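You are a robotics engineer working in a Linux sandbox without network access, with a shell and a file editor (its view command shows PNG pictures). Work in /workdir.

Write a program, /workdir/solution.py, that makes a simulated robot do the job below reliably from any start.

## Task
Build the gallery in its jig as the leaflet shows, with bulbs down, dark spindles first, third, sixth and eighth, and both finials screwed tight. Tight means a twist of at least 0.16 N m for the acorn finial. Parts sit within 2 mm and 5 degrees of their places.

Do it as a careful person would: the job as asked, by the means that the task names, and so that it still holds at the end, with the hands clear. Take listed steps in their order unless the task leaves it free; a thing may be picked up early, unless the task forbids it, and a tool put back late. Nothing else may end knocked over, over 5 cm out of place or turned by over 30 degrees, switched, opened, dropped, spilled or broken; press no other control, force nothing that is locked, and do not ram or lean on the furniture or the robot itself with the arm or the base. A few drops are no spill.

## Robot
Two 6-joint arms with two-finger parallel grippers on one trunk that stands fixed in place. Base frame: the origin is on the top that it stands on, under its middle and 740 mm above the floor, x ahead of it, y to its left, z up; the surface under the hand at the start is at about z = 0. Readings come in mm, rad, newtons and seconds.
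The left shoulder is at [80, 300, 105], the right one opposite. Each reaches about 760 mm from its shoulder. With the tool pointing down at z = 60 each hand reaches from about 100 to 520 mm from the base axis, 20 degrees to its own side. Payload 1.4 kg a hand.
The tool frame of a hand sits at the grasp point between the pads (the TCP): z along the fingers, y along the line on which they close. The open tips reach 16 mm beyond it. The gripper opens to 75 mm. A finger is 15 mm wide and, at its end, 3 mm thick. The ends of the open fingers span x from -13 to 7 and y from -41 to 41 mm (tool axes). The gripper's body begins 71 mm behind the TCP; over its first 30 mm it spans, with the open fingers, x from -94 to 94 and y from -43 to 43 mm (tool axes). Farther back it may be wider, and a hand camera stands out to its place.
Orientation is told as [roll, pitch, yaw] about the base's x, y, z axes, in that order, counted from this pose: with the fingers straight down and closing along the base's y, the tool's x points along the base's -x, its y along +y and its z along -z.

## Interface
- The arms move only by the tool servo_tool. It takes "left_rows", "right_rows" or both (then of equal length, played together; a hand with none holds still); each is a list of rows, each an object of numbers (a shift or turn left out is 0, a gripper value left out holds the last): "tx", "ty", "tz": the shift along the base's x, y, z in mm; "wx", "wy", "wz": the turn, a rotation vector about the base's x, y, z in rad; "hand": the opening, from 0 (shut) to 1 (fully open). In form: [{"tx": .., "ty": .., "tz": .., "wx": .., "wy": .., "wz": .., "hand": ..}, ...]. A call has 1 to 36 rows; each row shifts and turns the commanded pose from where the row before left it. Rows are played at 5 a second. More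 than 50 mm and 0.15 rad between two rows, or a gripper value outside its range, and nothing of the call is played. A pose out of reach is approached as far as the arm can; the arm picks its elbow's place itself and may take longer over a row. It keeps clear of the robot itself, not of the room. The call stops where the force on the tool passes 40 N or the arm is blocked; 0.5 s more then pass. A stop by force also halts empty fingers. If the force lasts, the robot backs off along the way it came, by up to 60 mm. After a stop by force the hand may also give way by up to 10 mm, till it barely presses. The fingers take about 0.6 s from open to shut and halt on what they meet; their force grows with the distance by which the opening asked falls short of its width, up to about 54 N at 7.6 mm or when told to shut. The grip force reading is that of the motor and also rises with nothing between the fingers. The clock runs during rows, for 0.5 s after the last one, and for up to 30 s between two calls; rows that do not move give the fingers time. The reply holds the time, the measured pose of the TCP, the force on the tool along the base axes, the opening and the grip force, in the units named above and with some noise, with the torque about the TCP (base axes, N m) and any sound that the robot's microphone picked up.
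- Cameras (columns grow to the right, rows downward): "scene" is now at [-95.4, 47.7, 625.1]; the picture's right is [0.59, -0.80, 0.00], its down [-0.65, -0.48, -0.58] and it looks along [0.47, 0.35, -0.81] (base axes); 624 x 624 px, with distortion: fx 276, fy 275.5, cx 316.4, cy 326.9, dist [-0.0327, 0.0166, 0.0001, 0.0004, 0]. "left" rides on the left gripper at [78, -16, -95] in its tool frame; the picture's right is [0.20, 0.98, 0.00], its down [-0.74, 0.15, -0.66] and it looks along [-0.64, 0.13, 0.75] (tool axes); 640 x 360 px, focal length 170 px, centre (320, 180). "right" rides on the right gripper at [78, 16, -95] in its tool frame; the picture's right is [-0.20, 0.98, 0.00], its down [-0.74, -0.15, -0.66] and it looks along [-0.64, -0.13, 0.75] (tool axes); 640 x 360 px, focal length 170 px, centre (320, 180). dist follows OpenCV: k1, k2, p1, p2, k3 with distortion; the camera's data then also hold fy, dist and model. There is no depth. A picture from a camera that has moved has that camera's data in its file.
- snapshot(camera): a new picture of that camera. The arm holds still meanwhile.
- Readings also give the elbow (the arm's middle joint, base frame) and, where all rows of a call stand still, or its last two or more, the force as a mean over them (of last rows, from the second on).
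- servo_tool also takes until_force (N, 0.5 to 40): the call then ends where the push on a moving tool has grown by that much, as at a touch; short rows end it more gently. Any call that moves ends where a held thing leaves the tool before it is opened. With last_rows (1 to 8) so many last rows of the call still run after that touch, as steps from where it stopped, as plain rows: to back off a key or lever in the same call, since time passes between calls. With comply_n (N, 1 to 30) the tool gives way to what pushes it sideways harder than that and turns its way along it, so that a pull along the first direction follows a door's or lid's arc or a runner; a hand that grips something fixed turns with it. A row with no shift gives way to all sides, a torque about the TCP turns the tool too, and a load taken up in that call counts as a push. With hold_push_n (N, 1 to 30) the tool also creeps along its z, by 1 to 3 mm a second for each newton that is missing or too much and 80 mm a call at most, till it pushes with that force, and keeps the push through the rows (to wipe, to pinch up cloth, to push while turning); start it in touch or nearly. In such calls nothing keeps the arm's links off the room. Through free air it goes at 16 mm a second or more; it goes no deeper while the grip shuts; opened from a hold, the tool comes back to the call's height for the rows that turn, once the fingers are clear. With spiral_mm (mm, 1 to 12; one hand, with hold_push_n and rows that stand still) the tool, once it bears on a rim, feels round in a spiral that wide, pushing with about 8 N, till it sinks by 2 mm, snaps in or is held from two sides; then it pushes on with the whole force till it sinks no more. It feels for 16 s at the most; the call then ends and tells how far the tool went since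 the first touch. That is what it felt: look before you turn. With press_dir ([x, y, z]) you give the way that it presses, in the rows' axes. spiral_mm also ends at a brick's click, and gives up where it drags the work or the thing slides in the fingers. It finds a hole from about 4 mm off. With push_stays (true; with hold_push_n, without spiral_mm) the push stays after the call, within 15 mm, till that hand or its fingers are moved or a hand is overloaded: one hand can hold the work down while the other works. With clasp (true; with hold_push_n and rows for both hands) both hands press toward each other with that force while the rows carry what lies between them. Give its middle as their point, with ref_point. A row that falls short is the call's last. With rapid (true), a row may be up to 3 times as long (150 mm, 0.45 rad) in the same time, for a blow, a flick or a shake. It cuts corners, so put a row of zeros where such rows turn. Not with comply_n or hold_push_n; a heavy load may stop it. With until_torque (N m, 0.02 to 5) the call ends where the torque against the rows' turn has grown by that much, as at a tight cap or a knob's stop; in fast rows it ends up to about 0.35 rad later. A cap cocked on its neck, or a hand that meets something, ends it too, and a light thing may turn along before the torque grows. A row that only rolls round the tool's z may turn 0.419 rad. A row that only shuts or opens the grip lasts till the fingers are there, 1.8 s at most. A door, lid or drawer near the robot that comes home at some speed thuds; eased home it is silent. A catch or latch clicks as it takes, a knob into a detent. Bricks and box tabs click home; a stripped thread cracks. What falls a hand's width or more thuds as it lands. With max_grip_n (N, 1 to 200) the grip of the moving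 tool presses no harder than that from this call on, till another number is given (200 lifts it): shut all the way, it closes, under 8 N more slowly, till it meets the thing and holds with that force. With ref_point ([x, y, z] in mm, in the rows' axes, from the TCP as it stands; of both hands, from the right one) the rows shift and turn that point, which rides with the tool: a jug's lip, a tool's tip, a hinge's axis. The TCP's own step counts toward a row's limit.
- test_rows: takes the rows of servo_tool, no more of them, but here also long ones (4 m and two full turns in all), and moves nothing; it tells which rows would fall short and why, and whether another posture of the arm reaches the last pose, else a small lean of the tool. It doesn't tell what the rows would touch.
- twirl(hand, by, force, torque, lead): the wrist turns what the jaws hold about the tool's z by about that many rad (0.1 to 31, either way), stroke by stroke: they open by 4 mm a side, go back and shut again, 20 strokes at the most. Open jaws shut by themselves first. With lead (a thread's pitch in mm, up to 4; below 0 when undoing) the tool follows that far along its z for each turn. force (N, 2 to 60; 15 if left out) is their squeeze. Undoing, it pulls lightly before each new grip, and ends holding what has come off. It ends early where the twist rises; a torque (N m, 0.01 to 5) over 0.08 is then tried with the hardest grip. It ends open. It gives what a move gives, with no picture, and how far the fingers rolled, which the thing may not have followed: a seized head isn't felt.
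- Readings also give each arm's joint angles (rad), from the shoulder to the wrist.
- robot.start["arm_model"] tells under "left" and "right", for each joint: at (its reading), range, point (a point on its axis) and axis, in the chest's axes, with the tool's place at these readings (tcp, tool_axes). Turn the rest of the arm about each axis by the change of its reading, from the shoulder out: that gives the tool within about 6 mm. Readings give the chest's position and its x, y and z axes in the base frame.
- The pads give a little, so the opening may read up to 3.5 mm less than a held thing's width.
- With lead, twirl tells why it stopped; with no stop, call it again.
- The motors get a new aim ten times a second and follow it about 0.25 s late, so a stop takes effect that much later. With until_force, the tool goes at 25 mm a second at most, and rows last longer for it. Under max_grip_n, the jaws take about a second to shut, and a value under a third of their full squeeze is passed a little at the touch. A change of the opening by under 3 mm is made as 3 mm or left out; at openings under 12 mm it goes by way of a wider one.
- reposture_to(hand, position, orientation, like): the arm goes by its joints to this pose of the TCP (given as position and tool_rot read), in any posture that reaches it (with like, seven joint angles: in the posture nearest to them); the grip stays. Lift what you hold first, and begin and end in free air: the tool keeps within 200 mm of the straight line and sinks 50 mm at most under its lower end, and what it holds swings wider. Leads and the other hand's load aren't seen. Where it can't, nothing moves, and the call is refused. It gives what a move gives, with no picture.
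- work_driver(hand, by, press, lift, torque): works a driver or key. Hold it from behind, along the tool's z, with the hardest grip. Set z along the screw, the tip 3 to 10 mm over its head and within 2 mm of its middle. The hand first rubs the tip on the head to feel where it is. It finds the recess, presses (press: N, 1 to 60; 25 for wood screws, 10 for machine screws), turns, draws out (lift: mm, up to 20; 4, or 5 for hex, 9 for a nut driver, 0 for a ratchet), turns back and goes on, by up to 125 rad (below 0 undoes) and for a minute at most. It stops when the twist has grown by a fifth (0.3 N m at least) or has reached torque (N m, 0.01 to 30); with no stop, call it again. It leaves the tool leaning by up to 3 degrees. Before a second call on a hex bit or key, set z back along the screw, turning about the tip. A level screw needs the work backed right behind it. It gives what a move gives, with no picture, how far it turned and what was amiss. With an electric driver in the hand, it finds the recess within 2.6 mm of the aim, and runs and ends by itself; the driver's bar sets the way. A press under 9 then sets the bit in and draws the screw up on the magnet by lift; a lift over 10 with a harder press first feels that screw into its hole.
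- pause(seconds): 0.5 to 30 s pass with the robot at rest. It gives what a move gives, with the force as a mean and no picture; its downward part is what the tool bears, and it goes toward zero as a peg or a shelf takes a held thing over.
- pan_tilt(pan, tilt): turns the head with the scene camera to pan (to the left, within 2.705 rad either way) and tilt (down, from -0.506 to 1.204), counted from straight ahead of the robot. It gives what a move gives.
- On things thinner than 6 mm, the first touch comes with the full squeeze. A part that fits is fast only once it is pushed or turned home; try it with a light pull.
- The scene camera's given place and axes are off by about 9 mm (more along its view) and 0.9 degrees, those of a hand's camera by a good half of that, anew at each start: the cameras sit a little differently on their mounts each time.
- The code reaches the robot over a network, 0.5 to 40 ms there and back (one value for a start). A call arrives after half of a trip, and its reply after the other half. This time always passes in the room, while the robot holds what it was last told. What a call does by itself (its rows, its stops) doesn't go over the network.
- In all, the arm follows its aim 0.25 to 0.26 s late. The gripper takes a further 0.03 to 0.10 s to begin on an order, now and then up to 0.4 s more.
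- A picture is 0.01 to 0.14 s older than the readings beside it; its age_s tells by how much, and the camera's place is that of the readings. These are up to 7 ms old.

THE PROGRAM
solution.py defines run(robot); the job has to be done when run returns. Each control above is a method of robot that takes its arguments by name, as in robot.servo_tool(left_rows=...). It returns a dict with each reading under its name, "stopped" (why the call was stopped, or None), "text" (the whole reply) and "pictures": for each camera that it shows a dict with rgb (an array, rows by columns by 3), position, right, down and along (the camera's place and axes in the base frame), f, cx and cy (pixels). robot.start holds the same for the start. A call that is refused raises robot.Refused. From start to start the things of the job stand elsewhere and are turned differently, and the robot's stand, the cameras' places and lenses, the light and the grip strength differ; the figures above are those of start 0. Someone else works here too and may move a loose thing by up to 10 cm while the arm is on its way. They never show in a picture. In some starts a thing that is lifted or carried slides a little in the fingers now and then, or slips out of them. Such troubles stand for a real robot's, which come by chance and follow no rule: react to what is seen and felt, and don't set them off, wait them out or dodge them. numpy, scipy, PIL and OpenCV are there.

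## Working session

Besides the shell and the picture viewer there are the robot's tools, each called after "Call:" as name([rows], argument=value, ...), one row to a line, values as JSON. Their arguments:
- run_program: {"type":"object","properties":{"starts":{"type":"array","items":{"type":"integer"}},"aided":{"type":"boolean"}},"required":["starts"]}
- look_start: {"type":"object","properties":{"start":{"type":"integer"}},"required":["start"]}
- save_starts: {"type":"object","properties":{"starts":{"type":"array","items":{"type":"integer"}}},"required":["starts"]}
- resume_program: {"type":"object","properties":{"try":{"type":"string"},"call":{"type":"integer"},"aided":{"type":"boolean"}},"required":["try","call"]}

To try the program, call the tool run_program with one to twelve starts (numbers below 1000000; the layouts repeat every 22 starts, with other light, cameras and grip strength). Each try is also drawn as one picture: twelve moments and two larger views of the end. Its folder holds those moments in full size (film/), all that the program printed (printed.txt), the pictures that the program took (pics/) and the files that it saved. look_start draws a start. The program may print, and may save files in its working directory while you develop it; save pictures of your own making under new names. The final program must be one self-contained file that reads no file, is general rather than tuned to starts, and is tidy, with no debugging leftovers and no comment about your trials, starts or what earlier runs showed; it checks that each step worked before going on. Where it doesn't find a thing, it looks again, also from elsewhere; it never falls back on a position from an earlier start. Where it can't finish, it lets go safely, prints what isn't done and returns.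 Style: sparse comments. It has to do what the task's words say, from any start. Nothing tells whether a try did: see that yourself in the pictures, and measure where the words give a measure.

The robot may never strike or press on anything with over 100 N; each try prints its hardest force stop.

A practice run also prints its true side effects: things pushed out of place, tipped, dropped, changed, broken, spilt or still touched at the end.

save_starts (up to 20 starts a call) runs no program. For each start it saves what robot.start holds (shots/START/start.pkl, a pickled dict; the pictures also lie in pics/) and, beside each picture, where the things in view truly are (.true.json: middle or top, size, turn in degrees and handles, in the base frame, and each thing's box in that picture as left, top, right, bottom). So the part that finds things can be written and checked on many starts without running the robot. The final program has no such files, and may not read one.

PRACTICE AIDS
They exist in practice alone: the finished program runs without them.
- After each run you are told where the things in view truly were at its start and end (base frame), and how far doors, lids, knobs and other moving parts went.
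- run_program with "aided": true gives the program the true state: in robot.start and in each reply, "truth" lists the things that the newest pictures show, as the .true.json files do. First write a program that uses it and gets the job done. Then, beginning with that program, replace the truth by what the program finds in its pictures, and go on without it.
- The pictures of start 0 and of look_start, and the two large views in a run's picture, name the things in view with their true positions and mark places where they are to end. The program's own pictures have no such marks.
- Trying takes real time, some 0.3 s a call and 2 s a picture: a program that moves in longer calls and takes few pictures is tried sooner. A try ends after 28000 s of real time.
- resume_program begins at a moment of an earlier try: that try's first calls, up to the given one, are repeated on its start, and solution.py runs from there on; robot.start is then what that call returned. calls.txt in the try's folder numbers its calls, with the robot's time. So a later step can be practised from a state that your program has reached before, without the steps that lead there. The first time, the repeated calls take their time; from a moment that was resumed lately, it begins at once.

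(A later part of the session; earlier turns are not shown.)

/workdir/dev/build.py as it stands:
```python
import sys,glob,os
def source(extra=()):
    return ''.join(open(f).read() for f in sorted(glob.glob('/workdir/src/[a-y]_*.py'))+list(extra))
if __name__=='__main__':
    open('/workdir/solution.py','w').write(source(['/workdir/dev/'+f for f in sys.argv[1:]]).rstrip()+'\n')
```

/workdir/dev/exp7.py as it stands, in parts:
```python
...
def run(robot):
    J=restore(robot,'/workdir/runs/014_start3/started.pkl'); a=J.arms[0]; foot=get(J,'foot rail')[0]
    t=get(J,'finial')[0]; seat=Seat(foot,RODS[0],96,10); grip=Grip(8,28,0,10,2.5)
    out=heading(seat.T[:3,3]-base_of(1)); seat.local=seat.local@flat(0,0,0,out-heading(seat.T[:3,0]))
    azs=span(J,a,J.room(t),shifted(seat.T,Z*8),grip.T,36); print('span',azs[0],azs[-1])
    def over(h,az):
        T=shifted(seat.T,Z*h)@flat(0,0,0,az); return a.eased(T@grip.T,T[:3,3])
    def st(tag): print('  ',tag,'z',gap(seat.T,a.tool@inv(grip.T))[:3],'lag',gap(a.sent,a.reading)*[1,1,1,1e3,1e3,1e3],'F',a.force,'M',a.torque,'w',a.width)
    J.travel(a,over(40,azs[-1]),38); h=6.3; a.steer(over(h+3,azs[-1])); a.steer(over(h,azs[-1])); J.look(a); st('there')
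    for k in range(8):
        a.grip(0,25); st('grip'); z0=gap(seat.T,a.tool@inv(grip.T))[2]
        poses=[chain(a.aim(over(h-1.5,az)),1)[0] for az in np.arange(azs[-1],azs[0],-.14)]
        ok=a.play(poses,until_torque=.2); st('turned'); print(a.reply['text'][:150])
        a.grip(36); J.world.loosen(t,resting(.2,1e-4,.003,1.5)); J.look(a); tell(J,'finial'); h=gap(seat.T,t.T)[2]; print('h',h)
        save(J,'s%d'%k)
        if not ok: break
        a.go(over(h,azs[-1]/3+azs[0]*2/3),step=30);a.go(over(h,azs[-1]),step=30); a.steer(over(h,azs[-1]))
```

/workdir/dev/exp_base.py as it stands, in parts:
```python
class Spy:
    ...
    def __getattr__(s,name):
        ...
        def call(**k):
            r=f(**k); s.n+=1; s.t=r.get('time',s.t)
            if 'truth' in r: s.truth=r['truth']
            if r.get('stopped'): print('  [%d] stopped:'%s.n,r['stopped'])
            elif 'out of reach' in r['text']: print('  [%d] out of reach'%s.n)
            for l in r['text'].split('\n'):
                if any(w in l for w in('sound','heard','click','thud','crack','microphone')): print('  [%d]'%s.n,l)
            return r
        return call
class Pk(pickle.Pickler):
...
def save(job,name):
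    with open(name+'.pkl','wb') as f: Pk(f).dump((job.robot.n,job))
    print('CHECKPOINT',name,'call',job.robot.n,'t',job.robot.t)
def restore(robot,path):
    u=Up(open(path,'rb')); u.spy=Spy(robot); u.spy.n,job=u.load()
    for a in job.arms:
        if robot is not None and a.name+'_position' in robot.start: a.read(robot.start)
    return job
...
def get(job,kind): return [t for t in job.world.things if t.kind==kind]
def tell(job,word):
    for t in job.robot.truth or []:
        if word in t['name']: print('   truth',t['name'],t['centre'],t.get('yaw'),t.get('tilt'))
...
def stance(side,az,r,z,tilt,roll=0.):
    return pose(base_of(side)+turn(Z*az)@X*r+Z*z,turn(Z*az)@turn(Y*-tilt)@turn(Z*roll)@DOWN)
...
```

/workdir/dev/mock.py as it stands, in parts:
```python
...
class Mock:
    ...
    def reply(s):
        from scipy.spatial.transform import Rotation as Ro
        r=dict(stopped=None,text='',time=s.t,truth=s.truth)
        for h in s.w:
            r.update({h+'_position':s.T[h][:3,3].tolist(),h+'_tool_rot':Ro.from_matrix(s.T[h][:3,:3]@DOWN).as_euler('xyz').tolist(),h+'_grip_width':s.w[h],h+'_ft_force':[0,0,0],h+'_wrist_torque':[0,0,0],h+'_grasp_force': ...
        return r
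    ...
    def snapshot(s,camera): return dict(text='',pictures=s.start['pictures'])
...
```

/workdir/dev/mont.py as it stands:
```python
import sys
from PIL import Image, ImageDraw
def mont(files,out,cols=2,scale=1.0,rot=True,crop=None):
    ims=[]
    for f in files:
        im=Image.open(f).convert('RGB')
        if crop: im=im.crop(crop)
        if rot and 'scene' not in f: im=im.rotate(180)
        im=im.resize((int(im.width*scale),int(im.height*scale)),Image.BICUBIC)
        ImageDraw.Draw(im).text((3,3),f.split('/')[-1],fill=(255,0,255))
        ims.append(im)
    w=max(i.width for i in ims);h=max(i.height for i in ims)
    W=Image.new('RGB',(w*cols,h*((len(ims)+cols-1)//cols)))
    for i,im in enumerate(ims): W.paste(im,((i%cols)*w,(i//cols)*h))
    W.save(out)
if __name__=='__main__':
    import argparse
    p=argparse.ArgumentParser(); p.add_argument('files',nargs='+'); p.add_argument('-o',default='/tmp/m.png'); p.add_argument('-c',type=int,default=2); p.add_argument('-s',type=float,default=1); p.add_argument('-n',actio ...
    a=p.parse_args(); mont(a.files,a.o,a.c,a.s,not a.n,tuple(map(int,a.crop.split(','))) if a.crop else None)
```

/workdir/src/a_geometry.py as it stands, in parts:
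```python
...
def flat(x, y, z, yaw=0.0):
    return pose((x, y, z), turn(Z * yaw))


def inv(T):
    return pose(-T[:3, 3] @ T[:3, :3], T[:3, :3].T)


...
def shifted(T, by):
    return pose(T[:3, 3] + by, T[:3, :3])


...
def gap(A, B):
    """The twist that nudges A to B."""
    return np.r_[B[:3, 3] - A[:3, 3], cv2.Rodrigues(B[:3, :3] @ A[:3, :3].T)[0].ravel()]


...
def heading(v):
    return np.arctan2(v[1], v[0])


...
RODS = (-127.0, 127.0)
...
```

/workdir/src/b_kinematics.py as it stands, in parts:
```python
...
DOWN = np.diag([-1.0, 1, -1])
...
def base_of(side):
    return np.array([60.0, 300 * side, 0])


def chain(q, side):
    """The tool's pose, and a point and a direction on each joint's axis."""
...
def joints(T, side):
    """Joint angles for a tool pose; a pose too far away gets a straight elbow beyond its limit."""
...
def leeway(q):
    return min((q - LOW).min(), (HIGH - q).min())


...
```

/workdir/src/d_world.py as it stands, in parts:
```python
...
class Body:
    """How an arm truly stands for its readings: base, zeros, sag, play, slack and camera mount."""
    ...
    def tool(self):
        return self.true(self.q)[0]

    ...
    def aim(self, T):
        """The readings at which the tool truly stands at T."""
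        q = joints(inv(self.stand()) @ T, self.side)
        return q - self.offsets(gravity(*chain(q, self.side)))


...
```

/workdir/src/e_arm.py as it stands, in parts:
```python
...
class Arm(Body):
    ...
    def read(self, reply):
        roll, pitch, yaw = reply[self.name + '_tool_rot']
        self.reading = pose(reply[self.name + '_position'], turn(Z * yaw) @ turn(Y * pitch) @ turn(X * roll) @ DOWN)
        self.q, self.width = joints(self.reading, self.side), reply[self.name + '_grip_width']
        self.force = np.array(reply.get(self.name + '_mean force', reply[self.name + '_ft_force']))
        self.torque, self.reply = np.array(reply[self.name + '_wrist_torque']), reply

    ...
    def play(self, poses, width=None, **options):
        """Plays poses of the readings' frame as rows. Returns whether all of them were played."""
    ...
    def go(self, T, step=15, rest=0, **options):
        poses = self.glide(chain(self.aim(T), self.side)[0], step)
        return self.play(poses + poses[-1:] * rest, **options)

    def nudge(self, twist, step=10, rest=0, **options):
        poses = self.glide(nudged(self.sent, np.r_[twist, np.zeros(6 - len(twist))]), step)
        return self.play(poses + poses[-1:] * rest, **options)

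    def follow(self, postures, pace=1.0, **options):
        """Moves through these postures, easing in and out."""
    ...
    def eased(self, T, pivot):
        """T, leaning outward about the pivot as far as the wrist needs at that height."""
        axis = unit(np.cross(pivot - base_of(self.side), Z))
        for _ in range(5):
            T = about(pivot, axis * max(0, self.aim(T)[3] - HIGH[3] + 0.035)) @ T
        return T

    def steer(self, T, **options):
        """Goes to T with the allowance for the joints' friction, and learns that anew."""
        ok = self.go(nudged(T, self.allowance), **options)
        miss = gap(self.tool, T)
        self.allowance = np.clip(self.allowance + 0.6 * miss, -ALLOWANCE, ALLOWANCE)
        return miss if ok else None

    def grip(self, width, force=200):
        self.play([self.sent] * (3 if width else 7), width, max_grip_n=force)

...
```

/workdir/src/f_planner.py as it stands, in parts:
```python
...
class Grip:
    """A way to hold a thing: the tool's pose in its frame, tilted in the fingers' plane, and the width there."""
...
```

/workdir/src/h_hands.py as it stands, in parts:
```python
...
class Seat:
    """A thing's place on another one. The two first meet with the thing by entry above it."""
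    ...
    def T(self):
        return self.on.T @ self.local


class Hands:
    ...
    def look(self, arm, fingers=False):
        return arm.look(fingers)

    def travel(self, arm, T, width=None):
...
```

```bash
cd /workdir; grep -v "^time\|^left_\|CHECK" runs/015_start3/printed.txt | cut -c1-190; python dev/mont.py -n -s 0.5 -c 3 runs/015_start3/ov00[1-9].jpg
```

```text
span -2.0999999999999988 2.2000000000000055
look 1 [364] t412 [-0.1  0.3 -0.3  3.2 -1.8  0.5] ji80 fo61 to85 po86 fi100 st89 bo91 
   there z [ 0.24 -0.26  7.3 ] lag [ 0.79 -1.33  2.27 -6.81  6.57 -4.87] F [ 0.5 -0.5  1.9] M [-0.01  0.08 -0.03] w 38.8
   grip z [0.4  0.73 6.38] lag [ 0.99 -0.33  1.27 -1.61  5.18 -2.82] F [-1.27 -0.14  0.2 ] M [ 0.   -0.03  0.05] w 26.6
   turned z [ 1.8  -0.1   5.21] lag [ 1.86  0.42  0.57  5.62 -4.06  7.38] F [-0.2 -1.6  4. ] M [ 0.08 -0.01  0.08] w 26.6
look 2 [368] t424 [-0.2  0.2 -0.1  1.3  0.9  1. ] ji82 fo71 to84 po80 sp80 sp100 fi94 st94 
   truth acorn finial [235.0, 203.0, 143.0] -75.0 0
h 6.825574123333283
   grip z [ 0.75 -1.04  6.26] lag [ 1.45 -2.08  1.17 -4.14  5.89 -6.18] F [0.51 0.31 0.18] M [-0.08 -0.02 -0.01] w 27.0
   turned z [ 1.16 -0.57  5.85] lag [ 1.04 -0.47  0.44  8.49 -7.77  8.41] F [ 1.6 -1.8  0. ] M [ 0.05 -0.06  0.03] w 26.8
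look 3 [375] t444 [-0.   0.2 -0.4  1.1  1.8  1.6] ji85 fo65 to90 po70 sp80 fi93 st94 
   truth acorn finial [235.0, 203.0, 142.0] 48.0 0
h 6.651615132575628
   grip z [ 0.75 -2.58  8.48] lag [ 2.15 -3.79  3.2  -5.85  4.15 -6.78] F [ 1.77 -0.01  0.65] M [-0.06 -0.01 -0.04] w 27.2
   turned z [2.55 0.56 8.21] lag [  2.44   0.52   2.92  16.63 -10.38   7.28] F [-0.4  1.8 -0.5] M [-0.09 -0.17  0.08] w 27.2
look 4 [382] t464 [-0.   0.5 -0.3  0.7  2.8  2.5] ji85 fo71 to87 po65 sp90 fi100 st93 
   truth acorn finial [235.0, 203.0, 142.0] 169.0 0
h 5.9277654517424025
   grip z [-0.75 -1.49  6.34] lag [ 1.73 -3.79  2.71 -8.8   5.48 -8.44] F [ 0.57 -0.27  0.44] M [0.03 0.02 0.02] w 26.4
   turned z [ 3.   -0.37  7.1 ] lag [ 2.91 -0.45  2.53 20.56 -8.6  10.15] F [ 2.6  0.6 -0.4] M [-0.18 -0.14  0.07] w 26.4
look 5 [389] t484 [-0.2  0.3 -0.1  2.   1.1  3. ] ji91 fo82 to77 po85 sp80 sp70 sp90 sp60 fi93 st95 
   truth acorn finial [235.0, 203.0, 141.0] -70.0 0
h 5.674808495661395
   grip z [-0.28 -1.87  5.14] lag [  2.27  -4.83   2.37  -4.74   8.65 -10.07] F [-0.82  0.04 -0.15] M [-0.05  0.02  0.04] w 26.8
   turned z [2.8  0.71 8.65] lag [  2.53   0.53   4.28  25.98 -15.79   2.91] F [ 2.9 -0.2 -1.8] M [-0.06 -0.17  0.05] w 26.6
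look 6 [396] t503 [ 0.   0.8 -0.1  0.3  1.7  3.4] ji87 fo82 to88 po89 sp90 fi79 st95 
   truth acorn finial [235.0, 203.0, 140.0] 52.0 0
h 4.8029228798844485
   grip z [ 0.18 -3.3   5.35] lag [  2.22  -6.1    3.31  -6.82   2.74 -15.55] F [ 1.11 -0.23  0.48] M [-0.04  0.03 -0.04] w 27.0
   turned z [3.18 0.45 7.76] lag [  2.94   0.12   4.25  32.53 -10.88   5.33] F [ 1.3  1.6 -2.5] M [-0.11 -0.11  0.04] w 27.2
look 7 [403] t522 [0.1 0.2 0.1 1.2 1.4 0.8] ji88 fo78 to88 po95 sp100 sp90 fi93 st94 
   truth acorn finial [235.0, 203.0, 140.0] 173.0 0
h 3.9615151714716177
   grip z [ 0.05 -3.98  5.44] lag [  2.42  -6.78   4.52  -7.81   4.06 -13.55] F [-1.    0.33  0.33] M [-0.05 -0.09  0.  ] w 26.8
   turned z [3.69 0.79 8.67] lag [  3.46   0.46   5.99  32.88 -13.12   0.58] F [ 2.4  1.  -2. ] M [-0.06 -0.14  0.06] w 26.4
look 8 [410] t541 [-0.2  0.6  0.   1.5  1.8  3.3] ji87 fo85 to77 po89 sp80 sp90 sp100 fi92 st95 
   truth acorn finial [235.0, 203.0, 139.0] -69.0 0
h 3.6123759032495855
   grip z [ 0.43 -4.46  4.75] lag [  2.8   -7.38   4.17  -8.88   4.33 -13.61] F [ 1.13 -1.16  1.93] M [0.05 0.09 0.02] w 26.4
   turned z [3.37 0.02 7.96] lag [  3.19  -0.22   5.63  33.73 -12.51   0.15] F [ 2.6 -0.3  1. ] M [-0.12 -0.05  0.06] w 26.4
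look 9 [417] t560 [ 0.   0.3 -0.3  0.4  0.3  1.1] ji89 fo87 to89 po84 sp100 sp90 fi92 st94 
   truth acorn finial [235.0, 203.0, 139.0] 110.0 0
h 2.85127813472711
```

View /tmp/m.png

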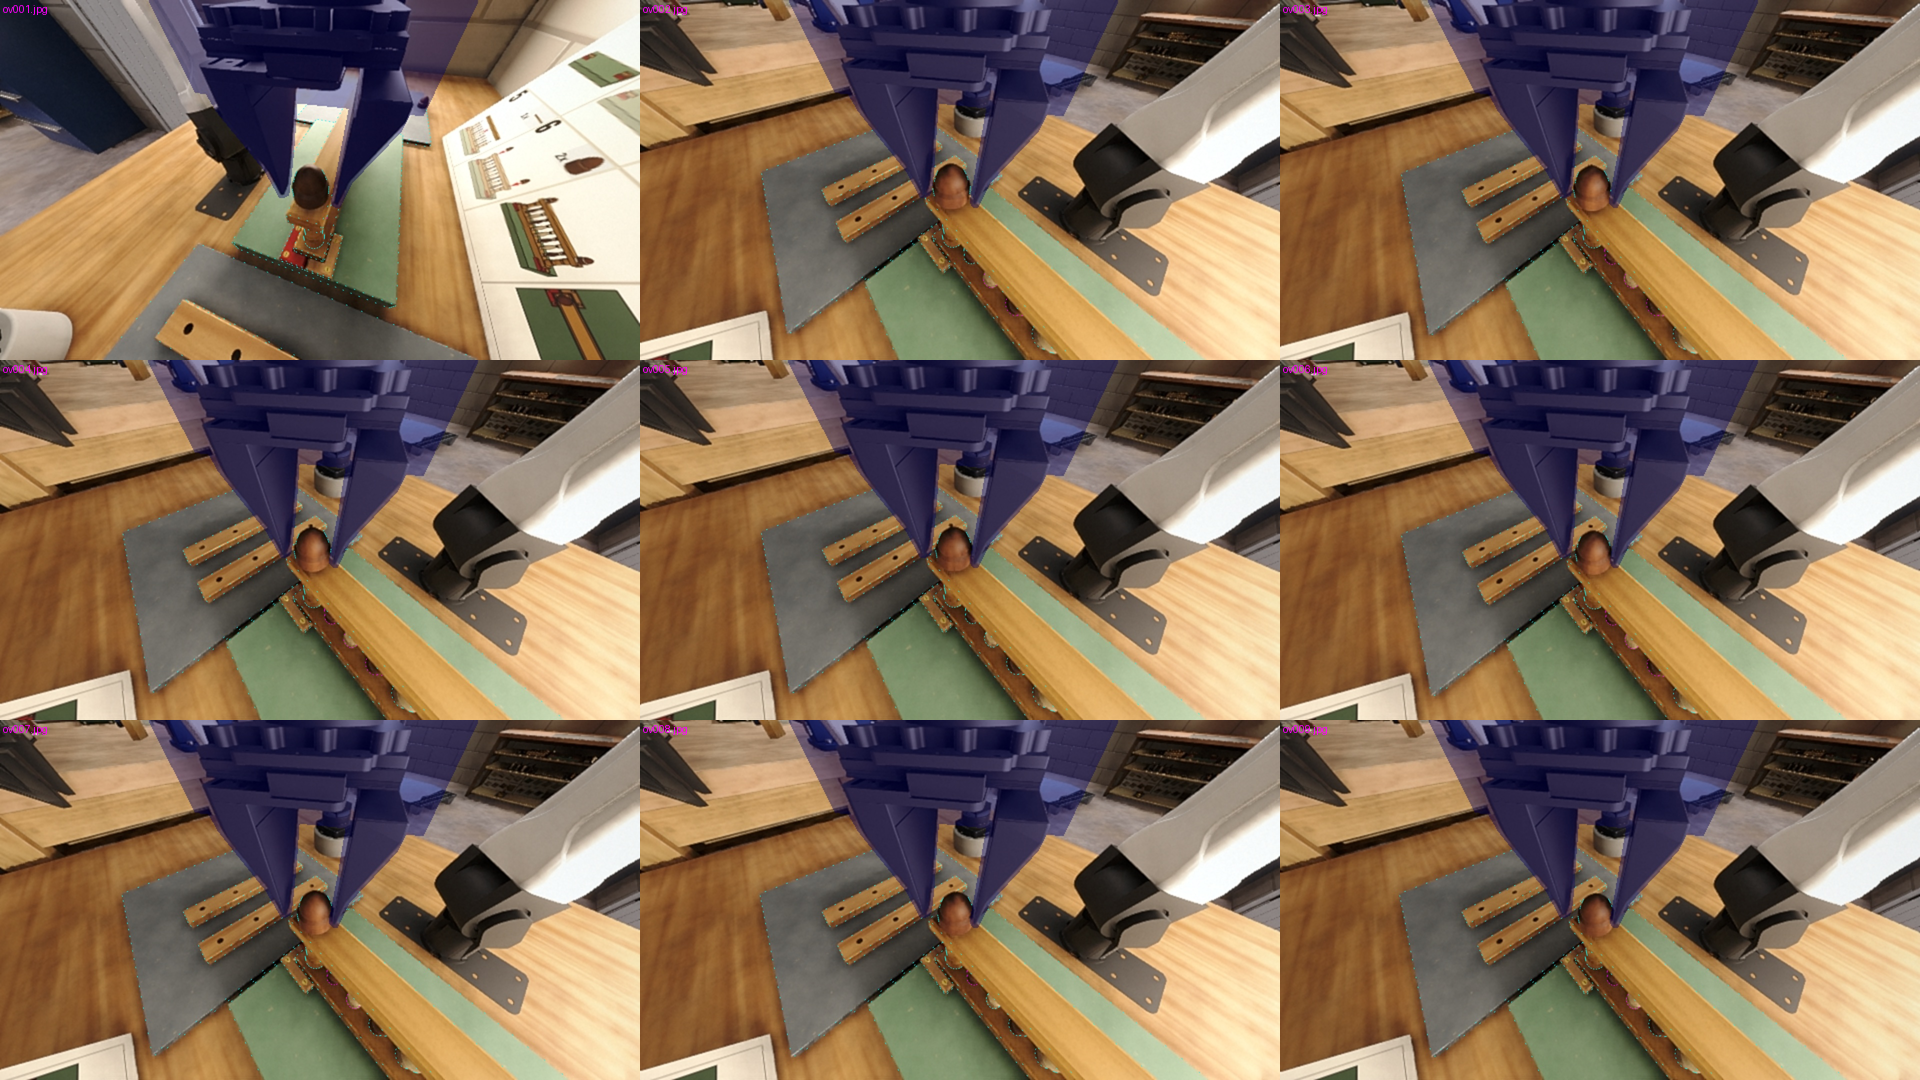

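```bash
cd /workdir; cat > dev/exp8.py <<'E'
def run(robot):
    J=Hands(Spy(robot)); a=J.arms[0]
    a.follow([joints(stance(1,0,280,210,.35),1)])
    def st(tag): print('  ',tag,'lag',gap(a.sent,a.reading)*[1,1,1,1e3,1e3,1e3],'F',a.force,'M',a.torque,'t',a.reply['time'])
    a.errors[Body.ZERO]=[0,.02,.02,.03,.03,0]; a.errors[Body.BASE]=[0,0,0,.01,.02,0]
    def H(az): return chain(a.aim(stance(1,-.5,200,135,0,az)),1)[0]
    a.follow([joints(H(1.8),1)]); st('start')
    for name,opt,step in (('plain',{},.14),('torque',dict(until_torque=.3),.14),('rapid',dict(rapid=True),.4),('rapid torque',dict(rapid=True,until_torque=.3),.4)):
        for k in range(3):
            try:
                a.play([H(z) for z in np.arange(1.8-step,-1.8,-step)],**opt); st(name+' fwd')
                if k==0: print(a.reply['text'].replace('\n',' | ')[:900])
                a.play([H(z) for z in np.arange(1.8,-1.8,-step)[::-1]],rapid=step>.2); st(name+' back')
            except robot.Refused as e: print('refused',e); break
E
python dev/build.py devlib.py exp_base.py exp8.py; python dev/mock.py 13 2>&1 | tail -2
```

```text
   rapid torque back lag [0. 0. 0. 0. 0. 0.] F [0 0 0] M [0 0 0] t 98.00000000000072
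time 98.00000000000072 looks 0
```

Call:
run_program(starts=[3], aided=true)

```text
start 3: the program ran to its end; ended at 99 s after 26 calls; force stops 0; side effects: none; picture: runs/016_start3/film.png
truly, at the start (base frame, mm): gallery jig middle [235.0, 330.0, 18.0], turned -90.0 degrees; gallery foot rail middle [235.0, 550.0, 62.0], turned 0.0 degrees; gallery top rail middle [235.0, 625.0, 17.0], turned 0.0 degrees; end post middle [106.0, 746.0, 39.0], turned -26.0 degrees; end post middle [205.0, 762.0, 39.0], turned -96.0 degrees; dark spindle middle [148.0, 89.0, 51.0], turned -90.0 degrees; dark spindle middle [203.0, 88.0, 51.0], turned -90.0 degrees; dark spindle middle [258.0, 88.0, 51.0], turned -90.0 degrees; dark spindle middle [313.0, 88.0, 51.0], turned -90.0 degrees; pale spindle middle [147.0, 14.0, 51.0], turned -90.0 degrees; pale spindle middle [202.0, 13.0, 51.0], turned -90.0 degrees; pale spindle middle [257.0, 13.0, 51.0], turned -90.0 degrees; pale spindle middle [312.0, 13.0, 51.0], turned -90.0 degrees; acorn finial middle [349.0, 750.0, 25.0], turned -46.0 degrees; acorn finial middle [388.0, 677.0, 25.0], turned 133.0 degrees; gallery leaflet middle [525.0, 330.0, 133.0], turned -90.0 degrees
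truly, at the end (base frame, mm): gallery jig middle [235.0, 330.0, 18.0], turned -90.0 degrees; gallery foot rail middle [235.0, 550.0, 62.0], turned 0.0 degrees; gallery top rail middle [235.0, 625.0, 17.0], turned 0.0 degrees; dark spindle middle [148.0, 89.0, 51.0], turned -90.0 degrees; dark spindle middle [203.0, 88.0, 51.0], turned -90.0 degrees; dark spindle middle [258.0, 88.0, 51.0], turned -90.0 degrees; dark spindle middle [313.0, 88.0, 51.0], turned -90.0 degrees; pale spindle middle [147.0, 14.0, 51.0], turned -90.0 degrees; pale spindle middle [202.0, 13.0, 51.0], turned -90.0 degrees; pale spindle middle [257.0, 13.0, 51.0], turned -90.0 degrees; pale spindle middle [312.0, 13.0, 51.0], turned -90.0 degrees; acorn finial middle [349.0, 750.0, 25.0], turned -46.0 degrees; acorn finial middle [388.0, 677.0, 25.0], turned 133.0 degrees; right gallery parts board middle [247.0, 13.0, 11.0], turned -90.0 degrees; gallery leaflet middle [525.0, 330.0, 133.0], turned -90.0 degrees
398.7, -297.2, 131.3] | right_tool_rot: [0.005, -0.003, -0.004] | right_ft_force: [-0.4, -0.4, -0.1] | right_wrist_torque: [0.02, -0.02, -0.03] | right_grip_width: 75.0 | right_grasp_force: 0.1 | right_joint angles: [0.005, 0.435, 0.0, 1.269, 1.435, 1.566, 0.007] | right_elbow: [190.9, -298.8, 345.0] | left joints allow a turn about the tool's z of: [0.873, -3.665] | chest position: [0.1, 0.0, 104.9] | chest axes: [[1.0, 0.0, 0.0], [0.0, 1.0, 0.0], [0.0, 0.0, 1.0]] | head pan, tilt: [0.73, 0.99]
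   rapid back lag [ 1.54  0.25  0.64  2.51 -8.08 -6.32] F [ 2.1 -2.2  2.7] M [ 0.02 -0.02 -0.06] t 76.6
   rapid fwd lag [-0.05 -0.2   0.07 -2.94  0.68  2.84] F [ 2.3 -1.7  2.1] M [0.02 0.07 0.01] t 78.7
   rapid back lag [ 0.84 -0.25  1.04  0.45 -4.38 -5.41] F [2.4 0.7 0.8] M [-0.01 -0.01 -0.05] t 81.0
   rapid fwd lag [-0.25 -1.6  -0.13 -0.72  0.97  7.78] F [1.  0.3 0.8] M [0.   0.01 0.02] t 83.1
   rapid back lag [ 1.24  0.55  0.44  0.45 -4.38 -4.41] F [2.9 0.3 1.8] M [ 0.06  0.04 -0.04] t 85.5
   rapid torque fwd lag [ 0.45 -0.7  -0.33 -6.1   0.7   6.91] F [ 3.2 -2.1  2.3] M [-0.01  0.06  0.01] t 87.7
time: 87.7 | left_position: [239.3, 193.0, 148.6] | left_tool_rot: [0.086, -0.066, -1.897] | left_ft_force: [3.2, -2.1, 2.3] | left_wrist_torque: [-0.01, 0.06, 0.01] | left_grip_width: 75.0 | left_grasp_force: 0.0 | left_joint angles: [0.712, -0.279, 0.0, 1.965, 1.353, 1.543, -1.182] | left_elbow: [20.0, 335.1, 359.0] | right_position: [398.7, -297.2, 131.3] | right_tool_rot: [0.005, -0.003, -0.004] | right_ft_force: [-1.0, -0.5, 0.5] | right_wrist_torque: [0.0, -0.02, 0.0] | right_grip_width: 75.0 | right_grasp_force: 0.0 | right_joint angles: [0.005, 0.435, 0.0, 1.269, 1.435, 1.566, 0.007] | right_elbow: [190.9, -298.8, 345.0] | left joints allow a turn about the tool's z of: [0.873, -3.665] | chest position: [0.1, 0.0, 104.9] | chest axes: [[1.0, 0.0, 0.0], [0.0, 1.0, 0.0], [0.0, 0.0, 1.0]] | head pan, tilt: [0.73, 0.99]
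   rapid torque back lag [ 1.44  0.35  0.84 -1.74 -4.8  -1.37] F [ 2.3 -0.8  2.1] M [ 0.06  0.   -0.01] t 90.0
   rapid torque fwd lag [ 0.45 -1.1   0.27 -4.51  2.26  8.78] F [ 2.  -1.4  2.6] M [0.   0.06 0.01] t 92.1
   rapid torque back lag [ 0.44  0.75 -0.06  0.44 -4.38 -8.41] F [ 1.6 -0.7  2.3] M [ 0.03 -0.01 -0.01] t 94.4
   rapid torque fwd lag [ 0.35 -1.1  -0.23 -4.21  0.05  4.9 ] F [ 2.  -1.2  2.2] M [-0.01  0.02  0.04] t 96.6
   rapid torque back lag [ 0.84  0.15  0.14  2.92 -3.   -1.48] F [ 1.9 -0.1  2.1] M [-0.02 -0.01 -0.04] t 99.0
```

```bash
cd /workdir; grep "lag" runs/016_start3/printed.txt | cut -c1-150 | head -14; sed -n 358,378p runs/015_start3/calls.txt; python - <<'E'
import numpy as np
E
```

```text
   start lag [ 1.54  0.65  0.44 -1.48 -3.83 -4.41] F [1.7 0.9 1.5] M [-0.02 -0.03 -0.04] t 4.5
   plain fwd lag [ 0.62 -0.59 -0.25 -4.29 -3.36  9.08] F [ 1.9 -1.4  1.4] M [-0.03 -0.03  0.05] t 10.0
   plain back lag [ 0.64  0.75  0.14 -0.93 -1.91 -2.48] F [-2.2  0.5 -1.2] M [ 0.08 -0.07 -0.03] t 15.7
   plain fwd lag [-0.28  0.41  0.25 -3.12 -1.74  7.01] F [ 1.2 -0.9  1.1] M [-0.03  0.02  0.06] t 21.4
   plain back lag [ 1.64 -0.25 -0.26  1.54 -0.53 -3.55] F [ 1.8 -0.8  1.4] M [-0.01 -0.05 -0.04] t 27.1
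   plain fwd lag [ 0.22 -1.39 -0.45 -2.68 -4.53  7.07] F [ 1.  -0.6  1.5] M [-0.01  0.01  0.04] t 32.6
   plain back lag [ 1.44  0.05  0.34  0.44 -4.38 -6.41] F [ 2.  -1.9  2.8] M [-0.02 -0.01  0.01] t 38.3
   torque fwd lag [-0.38 -0.59  0.15 -3.12 -1.74  8.01] F [ 0.2  0.2 -0.4] M [-0.03  0.02  0.06] t 43.9
   torque back lag [ 0.34 -0.35  0.14 -0.11 -6.3  -8.35] F [2.8 0.  2.4] M [-0.02  0.   -0.05] t 49.6
   torque fwd lag [ 0.92 -1.19  0.55 -3.12 -1.73  5.01] F [ 2.  -2.6  1.2] M [-0.03  0.01  0.03] t 55.1
   torque back lag [ 1.34 -0.55 -0.16 -1.47 -3.83 -1.41] F [ 1.1 -0.8  0.9] M [ 0.01 -0.04 -0.04] t 60.9
   torque fwd lag [ 0.62 -1.19  0.45 -0.33 -1.3   3.94] F [ 0.7 -0.1  0.3] M [-0.04 -0.02  0.05] t 66.4
   torque back lag [ 1.74  0.35  0.34 -1.75 -4.79 -6.37] F [ 1.9 -0.3  1.7] M [ 0.03 -0.05 -0.01] t 72.1
   rapid fwd lag [ 0.15 -0.1   0.17 -4.83  1.33  2.84] F [ 1.9 -1.   2.1] M [ 0.01 -0.01  0.05] t 74.2
358 400.9 s snapshot
359 402.4 s servo_tool
360 408.3 s servo_tool
361 409.7 s servo_tool
362 410.9 s servo_tool
363 411.6 s servo_tool
364 411.6 s snapshot
365 414.3 s servo_tool
366 423.1 s servo_tool
367 424.4 s servo_tool
368 424.4 s snapshot
369 427.2 s servo_tool
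370 432.0 s servo_tool
371 432.7 s servo_tool
372 435.0 s servo_tool
373 442.6 s servo_tool
374 443.7 s servo_tool
375 443.7 s snapshot
376 446.5 s servo_tool
377 451.2 s servo_tool
378 451.9 s servo_tool
```

```bash
cd /workdir; python - <<'E'
p='dev/exp_base.py'; s=open(p).read()
a=s.index("            elif 'out of reach'"); b=s.index("            return r\n        return call")
s=s[:a]+'''            for l in r['text'].split('\\n'):
                if l and not l.startswith(('left_','right_','time','chest','head pan','left joints allow','right joints allow','stopped','picture','left picture','right picture')) and name!='snapshot': print('  [%d]'%s.n,l[:300])
'''+s[b:]
open(p,'w').write(s)
p='dev/exp7.py'; s=open(p).read()
s=s.replace("range(8)","range(3)").replace("; print(a.reply['text'][:150])","").replace("a.grip(36);","a.grip(38); st('open');")
s=s.replace("a.go(over(h,azs[-1]/3+azs[0]*2/3),step=30);a.go(over(h,azs[-1]),step=30); a.steer(over(h,azs[-1]))","a.go(over(h,azs[-1]/3+azs[0]*2/3),step=30); st('b1'); a.go(over(h,azs[-1]),step=30); st('b2'); a.steer(over(h,azs[-1])); st('b3')")
s=s.replace("'w',a.width)","'w',a.width,a.q)")
open(p,'w').write(s)
E
python dev/build.py devlib.py exp_base.py exp7.py
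```

```text
(no output)
```

Call:
resume_program(try="014_start3", call=358, aided=true)

```text
start 3: the program ran to its end; ended at 473 s after 27 calls; force stops 0; side effects: none; picture: runs/017_start3/film.png
truly, at the start (base frame, mm): gallery jig middle [235.0, 330.0, 18.0], turned -90.0 degrees; gallery foot rail middle [235.0, 550.0, 62.0], turned 0.0 degrees; gallery top rail middle [235.0, 625.0, 17.0], turned 0.0 degrees; end post middle [106.0, 746.0, 39.0], turned -26.0 degrees; end post middle [205.0, 762.0, 39.0], turned -96.0 degrees; dark spindle middle [148.0, 89.0, 51.0], turned -90.0 degrees; dark spindle middle [203.0, 88.0, 51.0], turned -90.0 degrees; dark spindle middle [258.0, 88.0, 51.0], turned -90.0 degrees; dark spindle middle [313.0, 88.0, 51.0], turned -90.0 degrees; pale spindle middle [147.0, 14.0, 51.0], turned -90.0 degrees; pale spindle middle [202.0, 13.0, 51.0], turned -90.0 degrees; pale spindle middle [257.0, 13.0, 51.0], turned -90.0 degrees; pale spindle middle [312.0, 13.0, 51.0], turned -90.0 degrees; acorn finial middle [349.0, 750.0, 25.0], turned -46.0 degrees; acorn finial middle [388.0, 677.0, 25.0], turned 133.0 degrees; gallery leaflet middle [525.0, 330.0, 133.0], turned -90.0 degrees
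truly, at the end (base frame, mm): gallery jig middle [235.0, 330.0, 18.0], turned -90.0 degrees; gallery foot rail middle [235.0, 330.0, 79.0], turned 90.0 degrees; gallery top rail middle [235.0, 329.0, 114.0], turned 90.0 degrees; end post middle [235.0, 203.0, 76.0], turned -173.0 degrees; end post middle [234.0, 456.0, 76.0], turned -96.0 degrees; dark spindle middle [235.0, 428.0, 76.0], turned -15.0 degrees; dark spindle middle [235.0, 372.0, 76.0], turned -44.0 degrees; dark spindle middle [235.0, 288.0, 76.0], turned -45.0 degrees; dark spindle middle [235.0, 232.0, 76.0], turned -74.0 degrees; pale spindle middle [235.0, 400.0, 76.0], turned -14.0 degrees; pale spindle middle [235.0, 344.0, 76.0], turned -30.0 degrees; pale spindle middle [235.0, 316.0, 76.0], turned -45.0 degrees; pale spindle middle [235.0, 260.0, 76.0], turned -45.0 degrees; acorn finial middle [235.0, 203.0, 142.0], turned 170.0 degrees; right gallery parts board middle [247.0, 13.0, 11.0], turned -90.0 degrees; gallery leaflet middle [525.0, 330.0, 133.0], turned -90.0 degrees
 [-0.05 -0.01 -0.05] w 37.6 [ 0.29 -0.32  2.    1.49  1.54  1.97]
   b3 z [ 2.02 -0.84  6.47] lag [ 2.87 -1.95  1.26 -4.43  9.   -5.44] F [ 1.9 -0.8  0.7] M [-0.01 -0.01 -0.01] w 37.6 [ 0.29 -0.33  2.01  1.49  1.54  1.98]
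   grip z [ 0.78 -0.57  5.86] lag [ 1.57 -1.65  0.66 -6.06  5.78 -4.39] F [ 1.55 -0.66  1.06] M [ 0.07 -0.01  0.04] w 27.0 [ 0.29 -0.33  2.02  1.48  1.54  1.98]
   turned z [ 1.2  -0.79  5.65] lag [ 1.1  -0.68  0.2   7.39 -6.08  5.2 ] F [-0.7  2.6  0.6] M [-0.02 -0.04  0.02] w 26.6 [ 0.7  -0.31  2.    1.47  1.54 -1.8 ]
   open z [ 1.27 -1.58  6.13] lag [ 1.2  -1.38  0.7   1.2  -4.42  1.36] F [-0.76  0.36 -2.21] M [ 0.   -0.03  0.02] w 37.6 [ 0.7  -0.31  1.99  1.47  1.54 -1.81]
look 3 [375] t444 [ 0.1  0.2 -0.3  1.4  2.7  0.7] ji82 fo79 to84 po90 sp90 fi100 st93 
   truth acorn finial [235.0, 203.0, 142.0] 50.0 0
h 6.67012913142338
CHECKPOINT s1 call 375 t 444.2
   b1 z [ 0.86 -1.64  7.1 ] lag [ 0.84 -1.64  0.06  3.46  0.17 -6.94] F [-3.5  1.6 -2.7] M [-0.03 -0.01  0.01] w 37.6 [ 0.61 -0.11  1.84  1.43  1.54 -0.58]
   b2 z [ 3.56 -3.98  9.58] lag [ 3.11 -4.06  2.87 -3.43  1.87 -2.65] F [ 0.7 -1.3  1. ] M [ 0.01 -0.01  0.  ] w 37.6 [ 0.3  -0.32  1.99  1.49  1.53  1.99]
   b3 z [ 0.11 -2.52  7.98] lag [ 2.   -4.06  2.72 -4.76  4.22 -8.  ] F [ 1.8 -0.4  0.2] M [-0.02  0.05 -0.02] w 37.6 [ 0.3  -0.34  2.01  1.49  1.54  1.99]
   grip z [ 0.35 -2.12  7.97] lag [ 2.3  -3.66  2.72 -6.01  6.07 -3.05] F [-0.23 -0.15  0.11] M [-0.02 -0.01  0.06] w 27.2 [ 0.3  -0.34  2.01  1.49  1.54  1.99]
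   turned z [2.08 0.43 8.1 ] lag [ 1.98  0.43  2.81 15.58 -8.61  6.97] F [ 2.  -1.3 -0.1] M [ 0.04 -0.07  0.06] w 27.2 [ 0.7  -0.3   1.99  1.48  1.55 -1.8 ]
   open z [ 0.97 -1.73  7.62] lag [ 0.98 -1.57  2.41  5.25 -1.32  3.08] F [-0.88  0.99 -1.53] M [0.06 0.02 0.03] w 38.0 [ 0.7  -0.3   1.99  1.48  1.54 -1.8 ]
look 4 [382] t464 [ 0.3  0.4 -0.   1.   2.6  3. ] ji86 fo72 to88 po90 sp80 fi94 st95 
   truth acorn finial [235.0, 203.0, 142.0] 170.0 0
h 6.1113381891885865
CHECKPOINT s2 call 382 t 464.4
   b1 z [ 2.1  -3.31  8.12] lag [  2.3   -3.03   1.64   4.3   -1.33 -12.05] F [-1.4  1.  -0.7] M [ 0.02  0.01 -0.03] w 38.0 [ 0.61 -0.11  1.83  1.43  1.54 -0.58]
   b2 z [ 3.63 -4.03  9.04] lag [ 3.22 -4.01  2.93 -7.3   1.47 -9.42] F [ 2.4 -1.   1.6] M [ 0.05 -0.03 -0.02] w 38.0 [ 0.29 -0.32  1.99  1.49  1.53  1.97]
   b3 z [-0.41 -1.31  6.83] lag [ 1.69 -4.04  2.94 -7.93  4.38 -9.75] F [ 2.6 -1.3  2.6] M [-0.01  0.02 -0.03] w 38.0 [ 0.29 -0.34  2.02  1.48  1.54  1.98]
```

```bash
cd /workdir; cut -c1-230 runs/017_start3/printed.txt
```

```text
span -2.0999999999999988 2.2000000000000055
look 1 [364] t412 [-0.1  0.3 -0.3  3.6 -1.2  0.5] ji81 fo57 to84 po83 fi100 st89 bo87 
   there z [ 0.31 -0.34  7.24] lag [ 0.89 -1.43  2.17 -6.81  6.57 -4.87] F [0.  0.3 1.6] M [-0.04  0.02 -0.01] w 38.8 [ 0.29 -0.33  2.01  1.49  1.53  1.97]
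   grip z [0.06 0.98 6.53] lag [ 0.89 -0.23  1.37 -1.73  6.17 -2.83] F [-1.24 -0.3   0.34] M [ 0.01 -0.01  0.02] w 26.6 [ 0.29 -0.33  2.01  1.49  1.54  1.97]
   turned z [ 1.76 -0.19  5.11] lag [ 1.72  0.53  0.58  6.54 -2.51 10.33] F [ 0.1 -2.3  4.3] M [ 0.02 -0.02  0.08] w 26.6 [ 0.69 -0.3   2.    1.47  1.54 -1.81]
   open z [ 1.63 -0.62  5.09] lag [ 1.62  0.13  0.58  3.95 -0.7   5.36] F [-0.16 -1.1   0.86] M [0.07 0.03 0.02] w 37.6 [ 0.69 -0.3   2.    1.47  1.53 -1.81]
look 2 [368] t425 [-0.1  0.1 -0.2  0.5  2.3 -0.4] ji85 fo69 to84 po90 sp90 sp90 fi94 st93 
   truth acorn finial [235.0, 203.0, 143.0] -75.0 0
h 6.888063940779219
CHECKPOINT s0 call 368 t 424.9
   b1 z [ 1.52 -1.42  6.64] lag [ 1.04 -1.61 -0.37  0.24 -4.44 -8.58] F [-1.2  0.  -0.4] M [ 0.02 -0.01 -0.04] w 37.6 [ 0.6  -0.12  1.85  1.42  1.54 -0.58]
   b2 z [ 4.05 -1.49  8.2 ] lag [ 3.61 -1.7   1.28 -0.57  2.11 -2.71] F [ 2.9 -0.3  0.7] M [-0.05 -0.01 -0.05] w 37.6 [ 0.29 -0.32  2.    1.49  1.54  1.97]
   b3 z [ 2.02 -0.84  6.47] lag [ 2.87 -1.95  1.26 -4.43  9.   -5.44] F [ 1.9 -0.8  0.7] M [-0.01 -0.01 -0.01] w 37.6 [ 0.29 -0.33  2.01  1.49  1.54  1.98]
   grip z [ 0.78 -0.57  5.86] lag [ 1.57 -1.65  0.66 -6.06  5.78 -4.39] F [ 1.55 -0.66  1.06] M [ 0.07 -0.01  0.04] w 27.0 [ 0.29 -0.33  2.02  1.48  1.54  1.98]
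   turned z [ 1.2  -0.79  5.65] lag [ 1.1  -0.68  0.2   7.39 -6.08  5.2 ] F [-0.7  2.6  0.6] M [-0.02 -0.04  0.02] w 26.6 [ 0.7  -0.31  2.    1.47  1.54 -1.8 ]
   open z [ 1.27 -1.58  6.13] lag [ 1.2  -1.38  0.7   1.2  -4.42  1.36] F [-0.76  0.36 -2.21] M [ 0.   -0.03  0.02] w 37.6 [ 0.7  -0.31  1.99  1.47  1.54 -1.81]
look 3 [375] t444 [ 0.1  0.2 -0.3  1.4  2.7  0.7] ji82 fo79 to84 po90 sp90 fi100 st93 
   truth acorn finial [235.0, 203.0, 142.0] 50.0 0
h 6.67012913142338
CHECKPOINT s1 call 375 t 444.2
   b1 z [ 0.86 -1.64  7.1 ] lag [ 0.84 -1.64  0.06  3.46  0.17 -6.94] F [-3.5  1.6 -2.7] M [-0.03 -0.01  0.01] w 37.6 [ 0.61 -0.11  1.84  1.43  1.54 -0.58]
   b2 z [ 3.56 -3.98  9.58] lag [ 3.11 -4.06  2.87 -3.43  1.87 -2.65] F [ 0.7 -1.3  1. ] M [ 0.01 -0.01  0.  ] w 37.6 [ 0.3  -0.32  1.99  1.49  1.53  1.99]
   b3 z [ 0.11 -2.52  7.98] lag [ 2.   -4.06  2.72 -4.76  4.22 -8.  ] F [ 1.8 -0.4  0.2] M [-0.02  0.05 -0.02] w 37.6 [ 0.3  -0.34  2.01  1.49  1.54  1.99]
   grip z [ 0.35 -2.12  7.97] lag [ 2.3  -3.66  2.72 -6.01  6.07 -3.05] F [-0.23 -0.15  0.11] M [-0.02 -0.01  0.06] w 27.2 [ 0.3  -0.34  2.01  1.49  1.54  1.99]
   turned z [2.08 0.43 8.1 ] lag [ 1.98  0.43  2.81 15.58 -8.61  6.97] F [ 2.  -1.3 -0.1] M [ 0.04 -0.07  0.06] w 27.2 [ 0.7  -0.3   1.99  1.48  1.55 -1.8 ]
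   open z [ 0.97 -1.73  7.62] lag [ 0.98 -1.57  2.41  5.25 -1.32  3.08] F [-0.88  0.99 -1.53] M [0.06 0.02 0.03] w 38.0 [ 0.7  -0.3   1.99  1.48  1.54 -1.8 ]
look 4 [382] t464 [ 0.3  0.4 -0.   1.   2.6  3. ] ji86 fo72 to88 po90 sp80 fi94 st95 
   truth acorn finial [235.0, 203.0, 142.0] 170.0 0
h 6.1113381891885865
CHECKPOINT s2 call 382 t 464.4
   b1 z [ 2.1  -3.31  8.12] lag [  2.3   -3.03   1.64   4.3   -1.33 -12.05] F [-1.4  1.  -0.7] M [ 0.02  0.01 -0.03] w 38.0 [ 0.61 -0.11  1.83  1.43  1.54 -0.58]
   b2 z [ 3.63 -4.03  9.04] lag [ 3.22 -4.01  2.93 -7.3   1.47 -9.42] F [ 2.4 -1.   1.6] M [ 0.05 -0.03 -0.02] w 38.0 [ 0.29 -0.32  1.99  1.49  1.53  1.97]
   b3 z [-0.41 -1.31  6.83] lag [ 1.69 -4.04  2.94 -7.93  4.38 -9.75] F [ 2.6 -1.3  2.6] M [-0.01  0.02 -0.03] w 38.0 [ 0.29 -0.34  2.02  1.48  1.54  1.98]
```

```bash
cd /workdir; cat > dev/exp9.py <<'E'
def run(robot):
    J=restore(robot,'/workdir/runs/015_start3/s6.pkl'); a=J.arms[0]; foot=get(J,'foot rail')[0]
    t=get(J,'finial')[0]; seat=Seat(foot,RODS[0],96,10); grip=Grip(8,28,np.radians(15),10,2.5)
    out=heading(seat.T[:3,3]-base_of(1)); seat.local=seat.local@flat(0,0,0,out-heading(seat.T[:3,0]))
    def over(h,az): return shifted(seat.T,Z*h)@flat(0,0,0,az)@grip.T
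    def st(tag): print('  ',tag,'z',gap(seat.T,a.tool@inv(grip.T))[:3],'lag',gap(a.sent,a.reading)*[1,1,1,1e3,1e3,1e3],'F',a.force,'M',a.torque,'w',a.width,a.reply['left_grasp_force'],'t',a.reply['time'])
    H=shifted(a.tool,Z*35); a.go(a.eased(H,H[:3,3])); st('up')
    from scipy.spatial.transform import Rotation as Ro
    a.read(J.robot.reposture_to(hand='left',position=a.sent[:3,3].tolist(),orientation=Ro.from_matrix(a.sent[:3,:3]@DOWN).as_euler('xyz').tolist())); st('reposture')
    a.nudge(Z*2); st('moved')
    print([(round(az,1),round(leeway(a.aim(over(2,az))),2)) for az in np.arange(-2,2.1,.4)])
    az=1.2; H=over(35,az); J.travel(a,a.eased(H,H[:3,3]),38); a.steer(over(4,az)); a.steer(over(1,az)); J.look(a); tell(J,'finial'); a.steer(over(1,az)); st('there'); save(J,'ready')
    a.grip(0); st('grip')
    for k in range(24):
        az-=.12; a.go(over(0,az)); st('az %.2f'%az)
        if k%6==5 or abs(a.torque[2])>.2: J.robot.snapshot(camera='left'); tell(J,'finial')
        if abs(a.torque[2])>.5: break
    a.grip(38); st('open'); J.look(a); tell(J,'finial'); H=over(35,az); a.go(a.eased(H,H[:3,3]))
E
python dev/build.py devlib.py exp_base.py exp9.py
```

```text
(no output)
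```

Call:
resume_program(try="015_start3", call=410, aided=true)

```text
start 3: the program ran to its end; ended at 582 s after 42 calls; force stops 0; side effects: none; picture: runs/018_start3/film.png
truly, at the start (base frame, mm): gallery jig middle [235.0, 330.0, 18.0], turned -90.0 degrees; gallery foot rail middle [235.0, 550.0, 62.0], turned 0.0 degrees; gallery top rail middle [235.0, 625.0, 17.0], turned 0.0 degrees; end post middle [106.0, 746.0, 39.0], turned -26.0 degrees; end post middle [205.0, 762.0, 39.0], turned -96.0 degrees; dark spindle middle [148.0, 89.0, 51.0], turned -90.0 degrees; dark spindle middle [203.0, 88.0, 51.0], turned -90.0 degrees; dark spindle middle [258.0, 88.0, 51.0], turned -90.0 degrees; dark spindle middle [313.0, 88.0, 51.0], turned -90.0 degrees; pale spindle middle [147.0, 14.0, 51.0], turned -90.0 degrees; pale spindle middle [202.0, 13.0, 51.0], turned -90.0 degrees; pale spindle middle [257.0, 13.0, 51.0], turned -90.0 degrees; pale spindle middle [312.0, 13.0, 51.0], turned -90.0 degrees; acorn finial middle [349.0, 750.0, 25.0], turned -46.0 degrees; acorn finial middle [388.0, 677.0, 25.0], turned 133.0 degrees; gallery leaflet middle [525.0, 330.0, 133.0], turned -90.0 degrees
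truly, at the end (base frame, mm): gallery jig middle [235.0, 330.0, 18.0], turned -90.0 degrees; gallery foot rail middle [235.0, 330.0, 79.0], turned 90.0 degrees; gallery top rail middle [235.0, 330.0, 114.0], turned 90.0 degrees; end post middle [235.0, 203.0, 76.0], turned -172.0 degrees; end post middle [235.0, 457.0, 76.0], turned -96.0 degrees; dark spindle middle [235.0, 428.0, 76.0], turned -15.0 degrees; dark spindle middle [235.0, 372.0, 76.0], turned -46.0 degrees; dark spindle middle [235.0, 288.0, 76.0], turned -45.0 degrees; dark spindle middle [235.0, 232.0, 76.0], turned -72.0 degrees; pale spindle middle [235.0, 400.0, 76.0], turned -14.0 degrees; pale spindle middle [235.0, 344.0, 76.0], turned -30.0 degrees; pale spindle middle [235.0, 316.0, 76.0], turned -45.0 degrees; pale spindle middle [235.0, 260.0, 76.0], turned -45.0 degrees; acorn finial middle [235.0, 203.0, 139.0], turned 128.0 degrees; right gallery parts board middle [247.0, 13.0, 11.0], turned -90.0 degrees; gallery leaflet middle [525.0, 330.0, 133.0], turned -90.0 degrees
06] w 26.2 57.7 t 566.0
   az 0.00 z [-0.03  0.01  0.63] lag [-0.04 -0.02  0.63  1.52 -0.77  6.89] F [-2.1  1.2  0.3] M [-0.04  0.06  0.06] w 26.2 57.9 t 566.9
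   az -0.12 z [-0.25 -0.23  0.64] lag [-0.28 -0.29  0.63  4.36  0.05  8.86] F [ 1.  -1.1  2.2] M [0.04 0.05 0.  ] w 26.2 57.7 t 567.8
   az -0.24 z [-0.11 -0.18  0.66] lag [-0.12 -0.24  0.64  4.96  1.12  6.21] F [-2.3  2.1  0.7] M [-0.2  -0.02  0.06] w 26.2 58.5 t 568.8
   truth acorn finial [235.0, 203.0, 139.0] -150.0 0
   az -0.36 z [-0.03  0.08  0.5 ] lag [ 0.03 -0.06  0.46  7.53  1.46  5.92] F [-1.7  0.8  0.8] M [-0.19  0.    0.06] w 26.2 58.0 t 569.7
   az -0.48 z [ 0.11 -0.27  0.29] lag [ 0.11 -0.31  0.3   1.54 -1.59 11.01] F [-2.2  1.7  2.5] M [-0.14 -0.08  0.03] w 26.2 58.0 t 570.6
   az -0.60 z [ 0.09 -0.26  0.49] lag [ 0.07 -0.32  0.49  4.7   0.32  9.48] F [-2.1  0.5  0.1] M [-0.08 -0.1   0.05] w 26.2 58.1 t 571.5
   az -0.72 z [-0.26 -0.58  0.5 ] lag [-0.32 -0.63  0.49  4.02 -1.53  7.37] F [-0.9  0.3  0.6] M [-0.09 -0.1   0.04] w 26.2 58.0 t 572.5
   az -0.84 z [ 0.05 -0.02  0.5 ] lag [-0.01 -0.09  0.49  5.4  -1.02 11.89] F [-1.7  0.6 -0.3] M [-0.11 -0.08  0.03] w 26.2 57.8 t 573.4
   az -0.96 z [-0.06 -0.54  0.39] lag [-0.1  -0.52  0.4   0.57 -0.03 12.03] F [-2.1 -0.2  0.6] M [ 0.02 -0.11  0.08] w 26.2 57.5 t 574.3
   truth acorn finial [235.0, 203.0, 139.0] 169.0 0
   az -1.08 z [ 0.13 -0.27  0.4 ] lag [ 0.12 -0.32  0.4   3.81  0.62  7.64] F [-2.8  0.8  0.2] M [-0.02 -0.1   0.09] w 26.2 57.8 t 575.2
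   az -1.20 z [-0.25 -0.47  0.31] lag [-0.35 -0.49  0.3   3.26 -3.31  8.61] F [-2.1  0.6 -0.2] M [-0.05 -0.08  0.02] w 26.2 57.7 t 576.1
   az -1.32 z [-0.06 -0.52  0.4 ] lag [-0.11 -0.53  0.4   1.73 -1.61  4.11] F [-2.2  1.2 -0.6] M [ 0.09 -0.07  0.08] w 26.2 57.9 t 577.1
   az -1.44 z [-0.35 -0.52  0.41] lag [-0.45 -0.55  0.4   3.97 -3.55  7.45] F [-2.7  1.9  0.6] M [-0.16 -0.08  0.07] w 26.2 58.3 t 578.0
   az -1.56 z [-0.2  -0.3   0.41] lag [-0.28 -0.35  0.4   4.98 -2.01  7.91] F [-1.6  0.4  0.1] M [-0.02 -0.08  0.11] w 26.2 58.0 t 578.9
   az -1.68 z [-0.21 -0.32  0.4 ] lag [-0.28 -0.33  0.4   3.59 -2.04 10.26] F [-3.7  1.4 -0.2] M [-0.2  -0.05  0.06] w 26.2 58.0 t 579.8
   truth acorn finial [235.0, 203.0, 139.0] 128.0 0
   open z [-0.33 -0.22  0.2 ] lag [-0.38 -0.23  0.2   2.76 -1.47  6.26] F [-1.28  0.58 -0.96] M [ 0.03 -0.05  0.05] w 38.2 0.1 t 581.2
look 2 [451] t581 [ 0.1  0.1  0.4 -0.3 -1.   3.4] ji88 fo85 to88 po90 fi82 st99 
   truth acorn finial [235.0, 203.0, 139.0] 128.0 0
```

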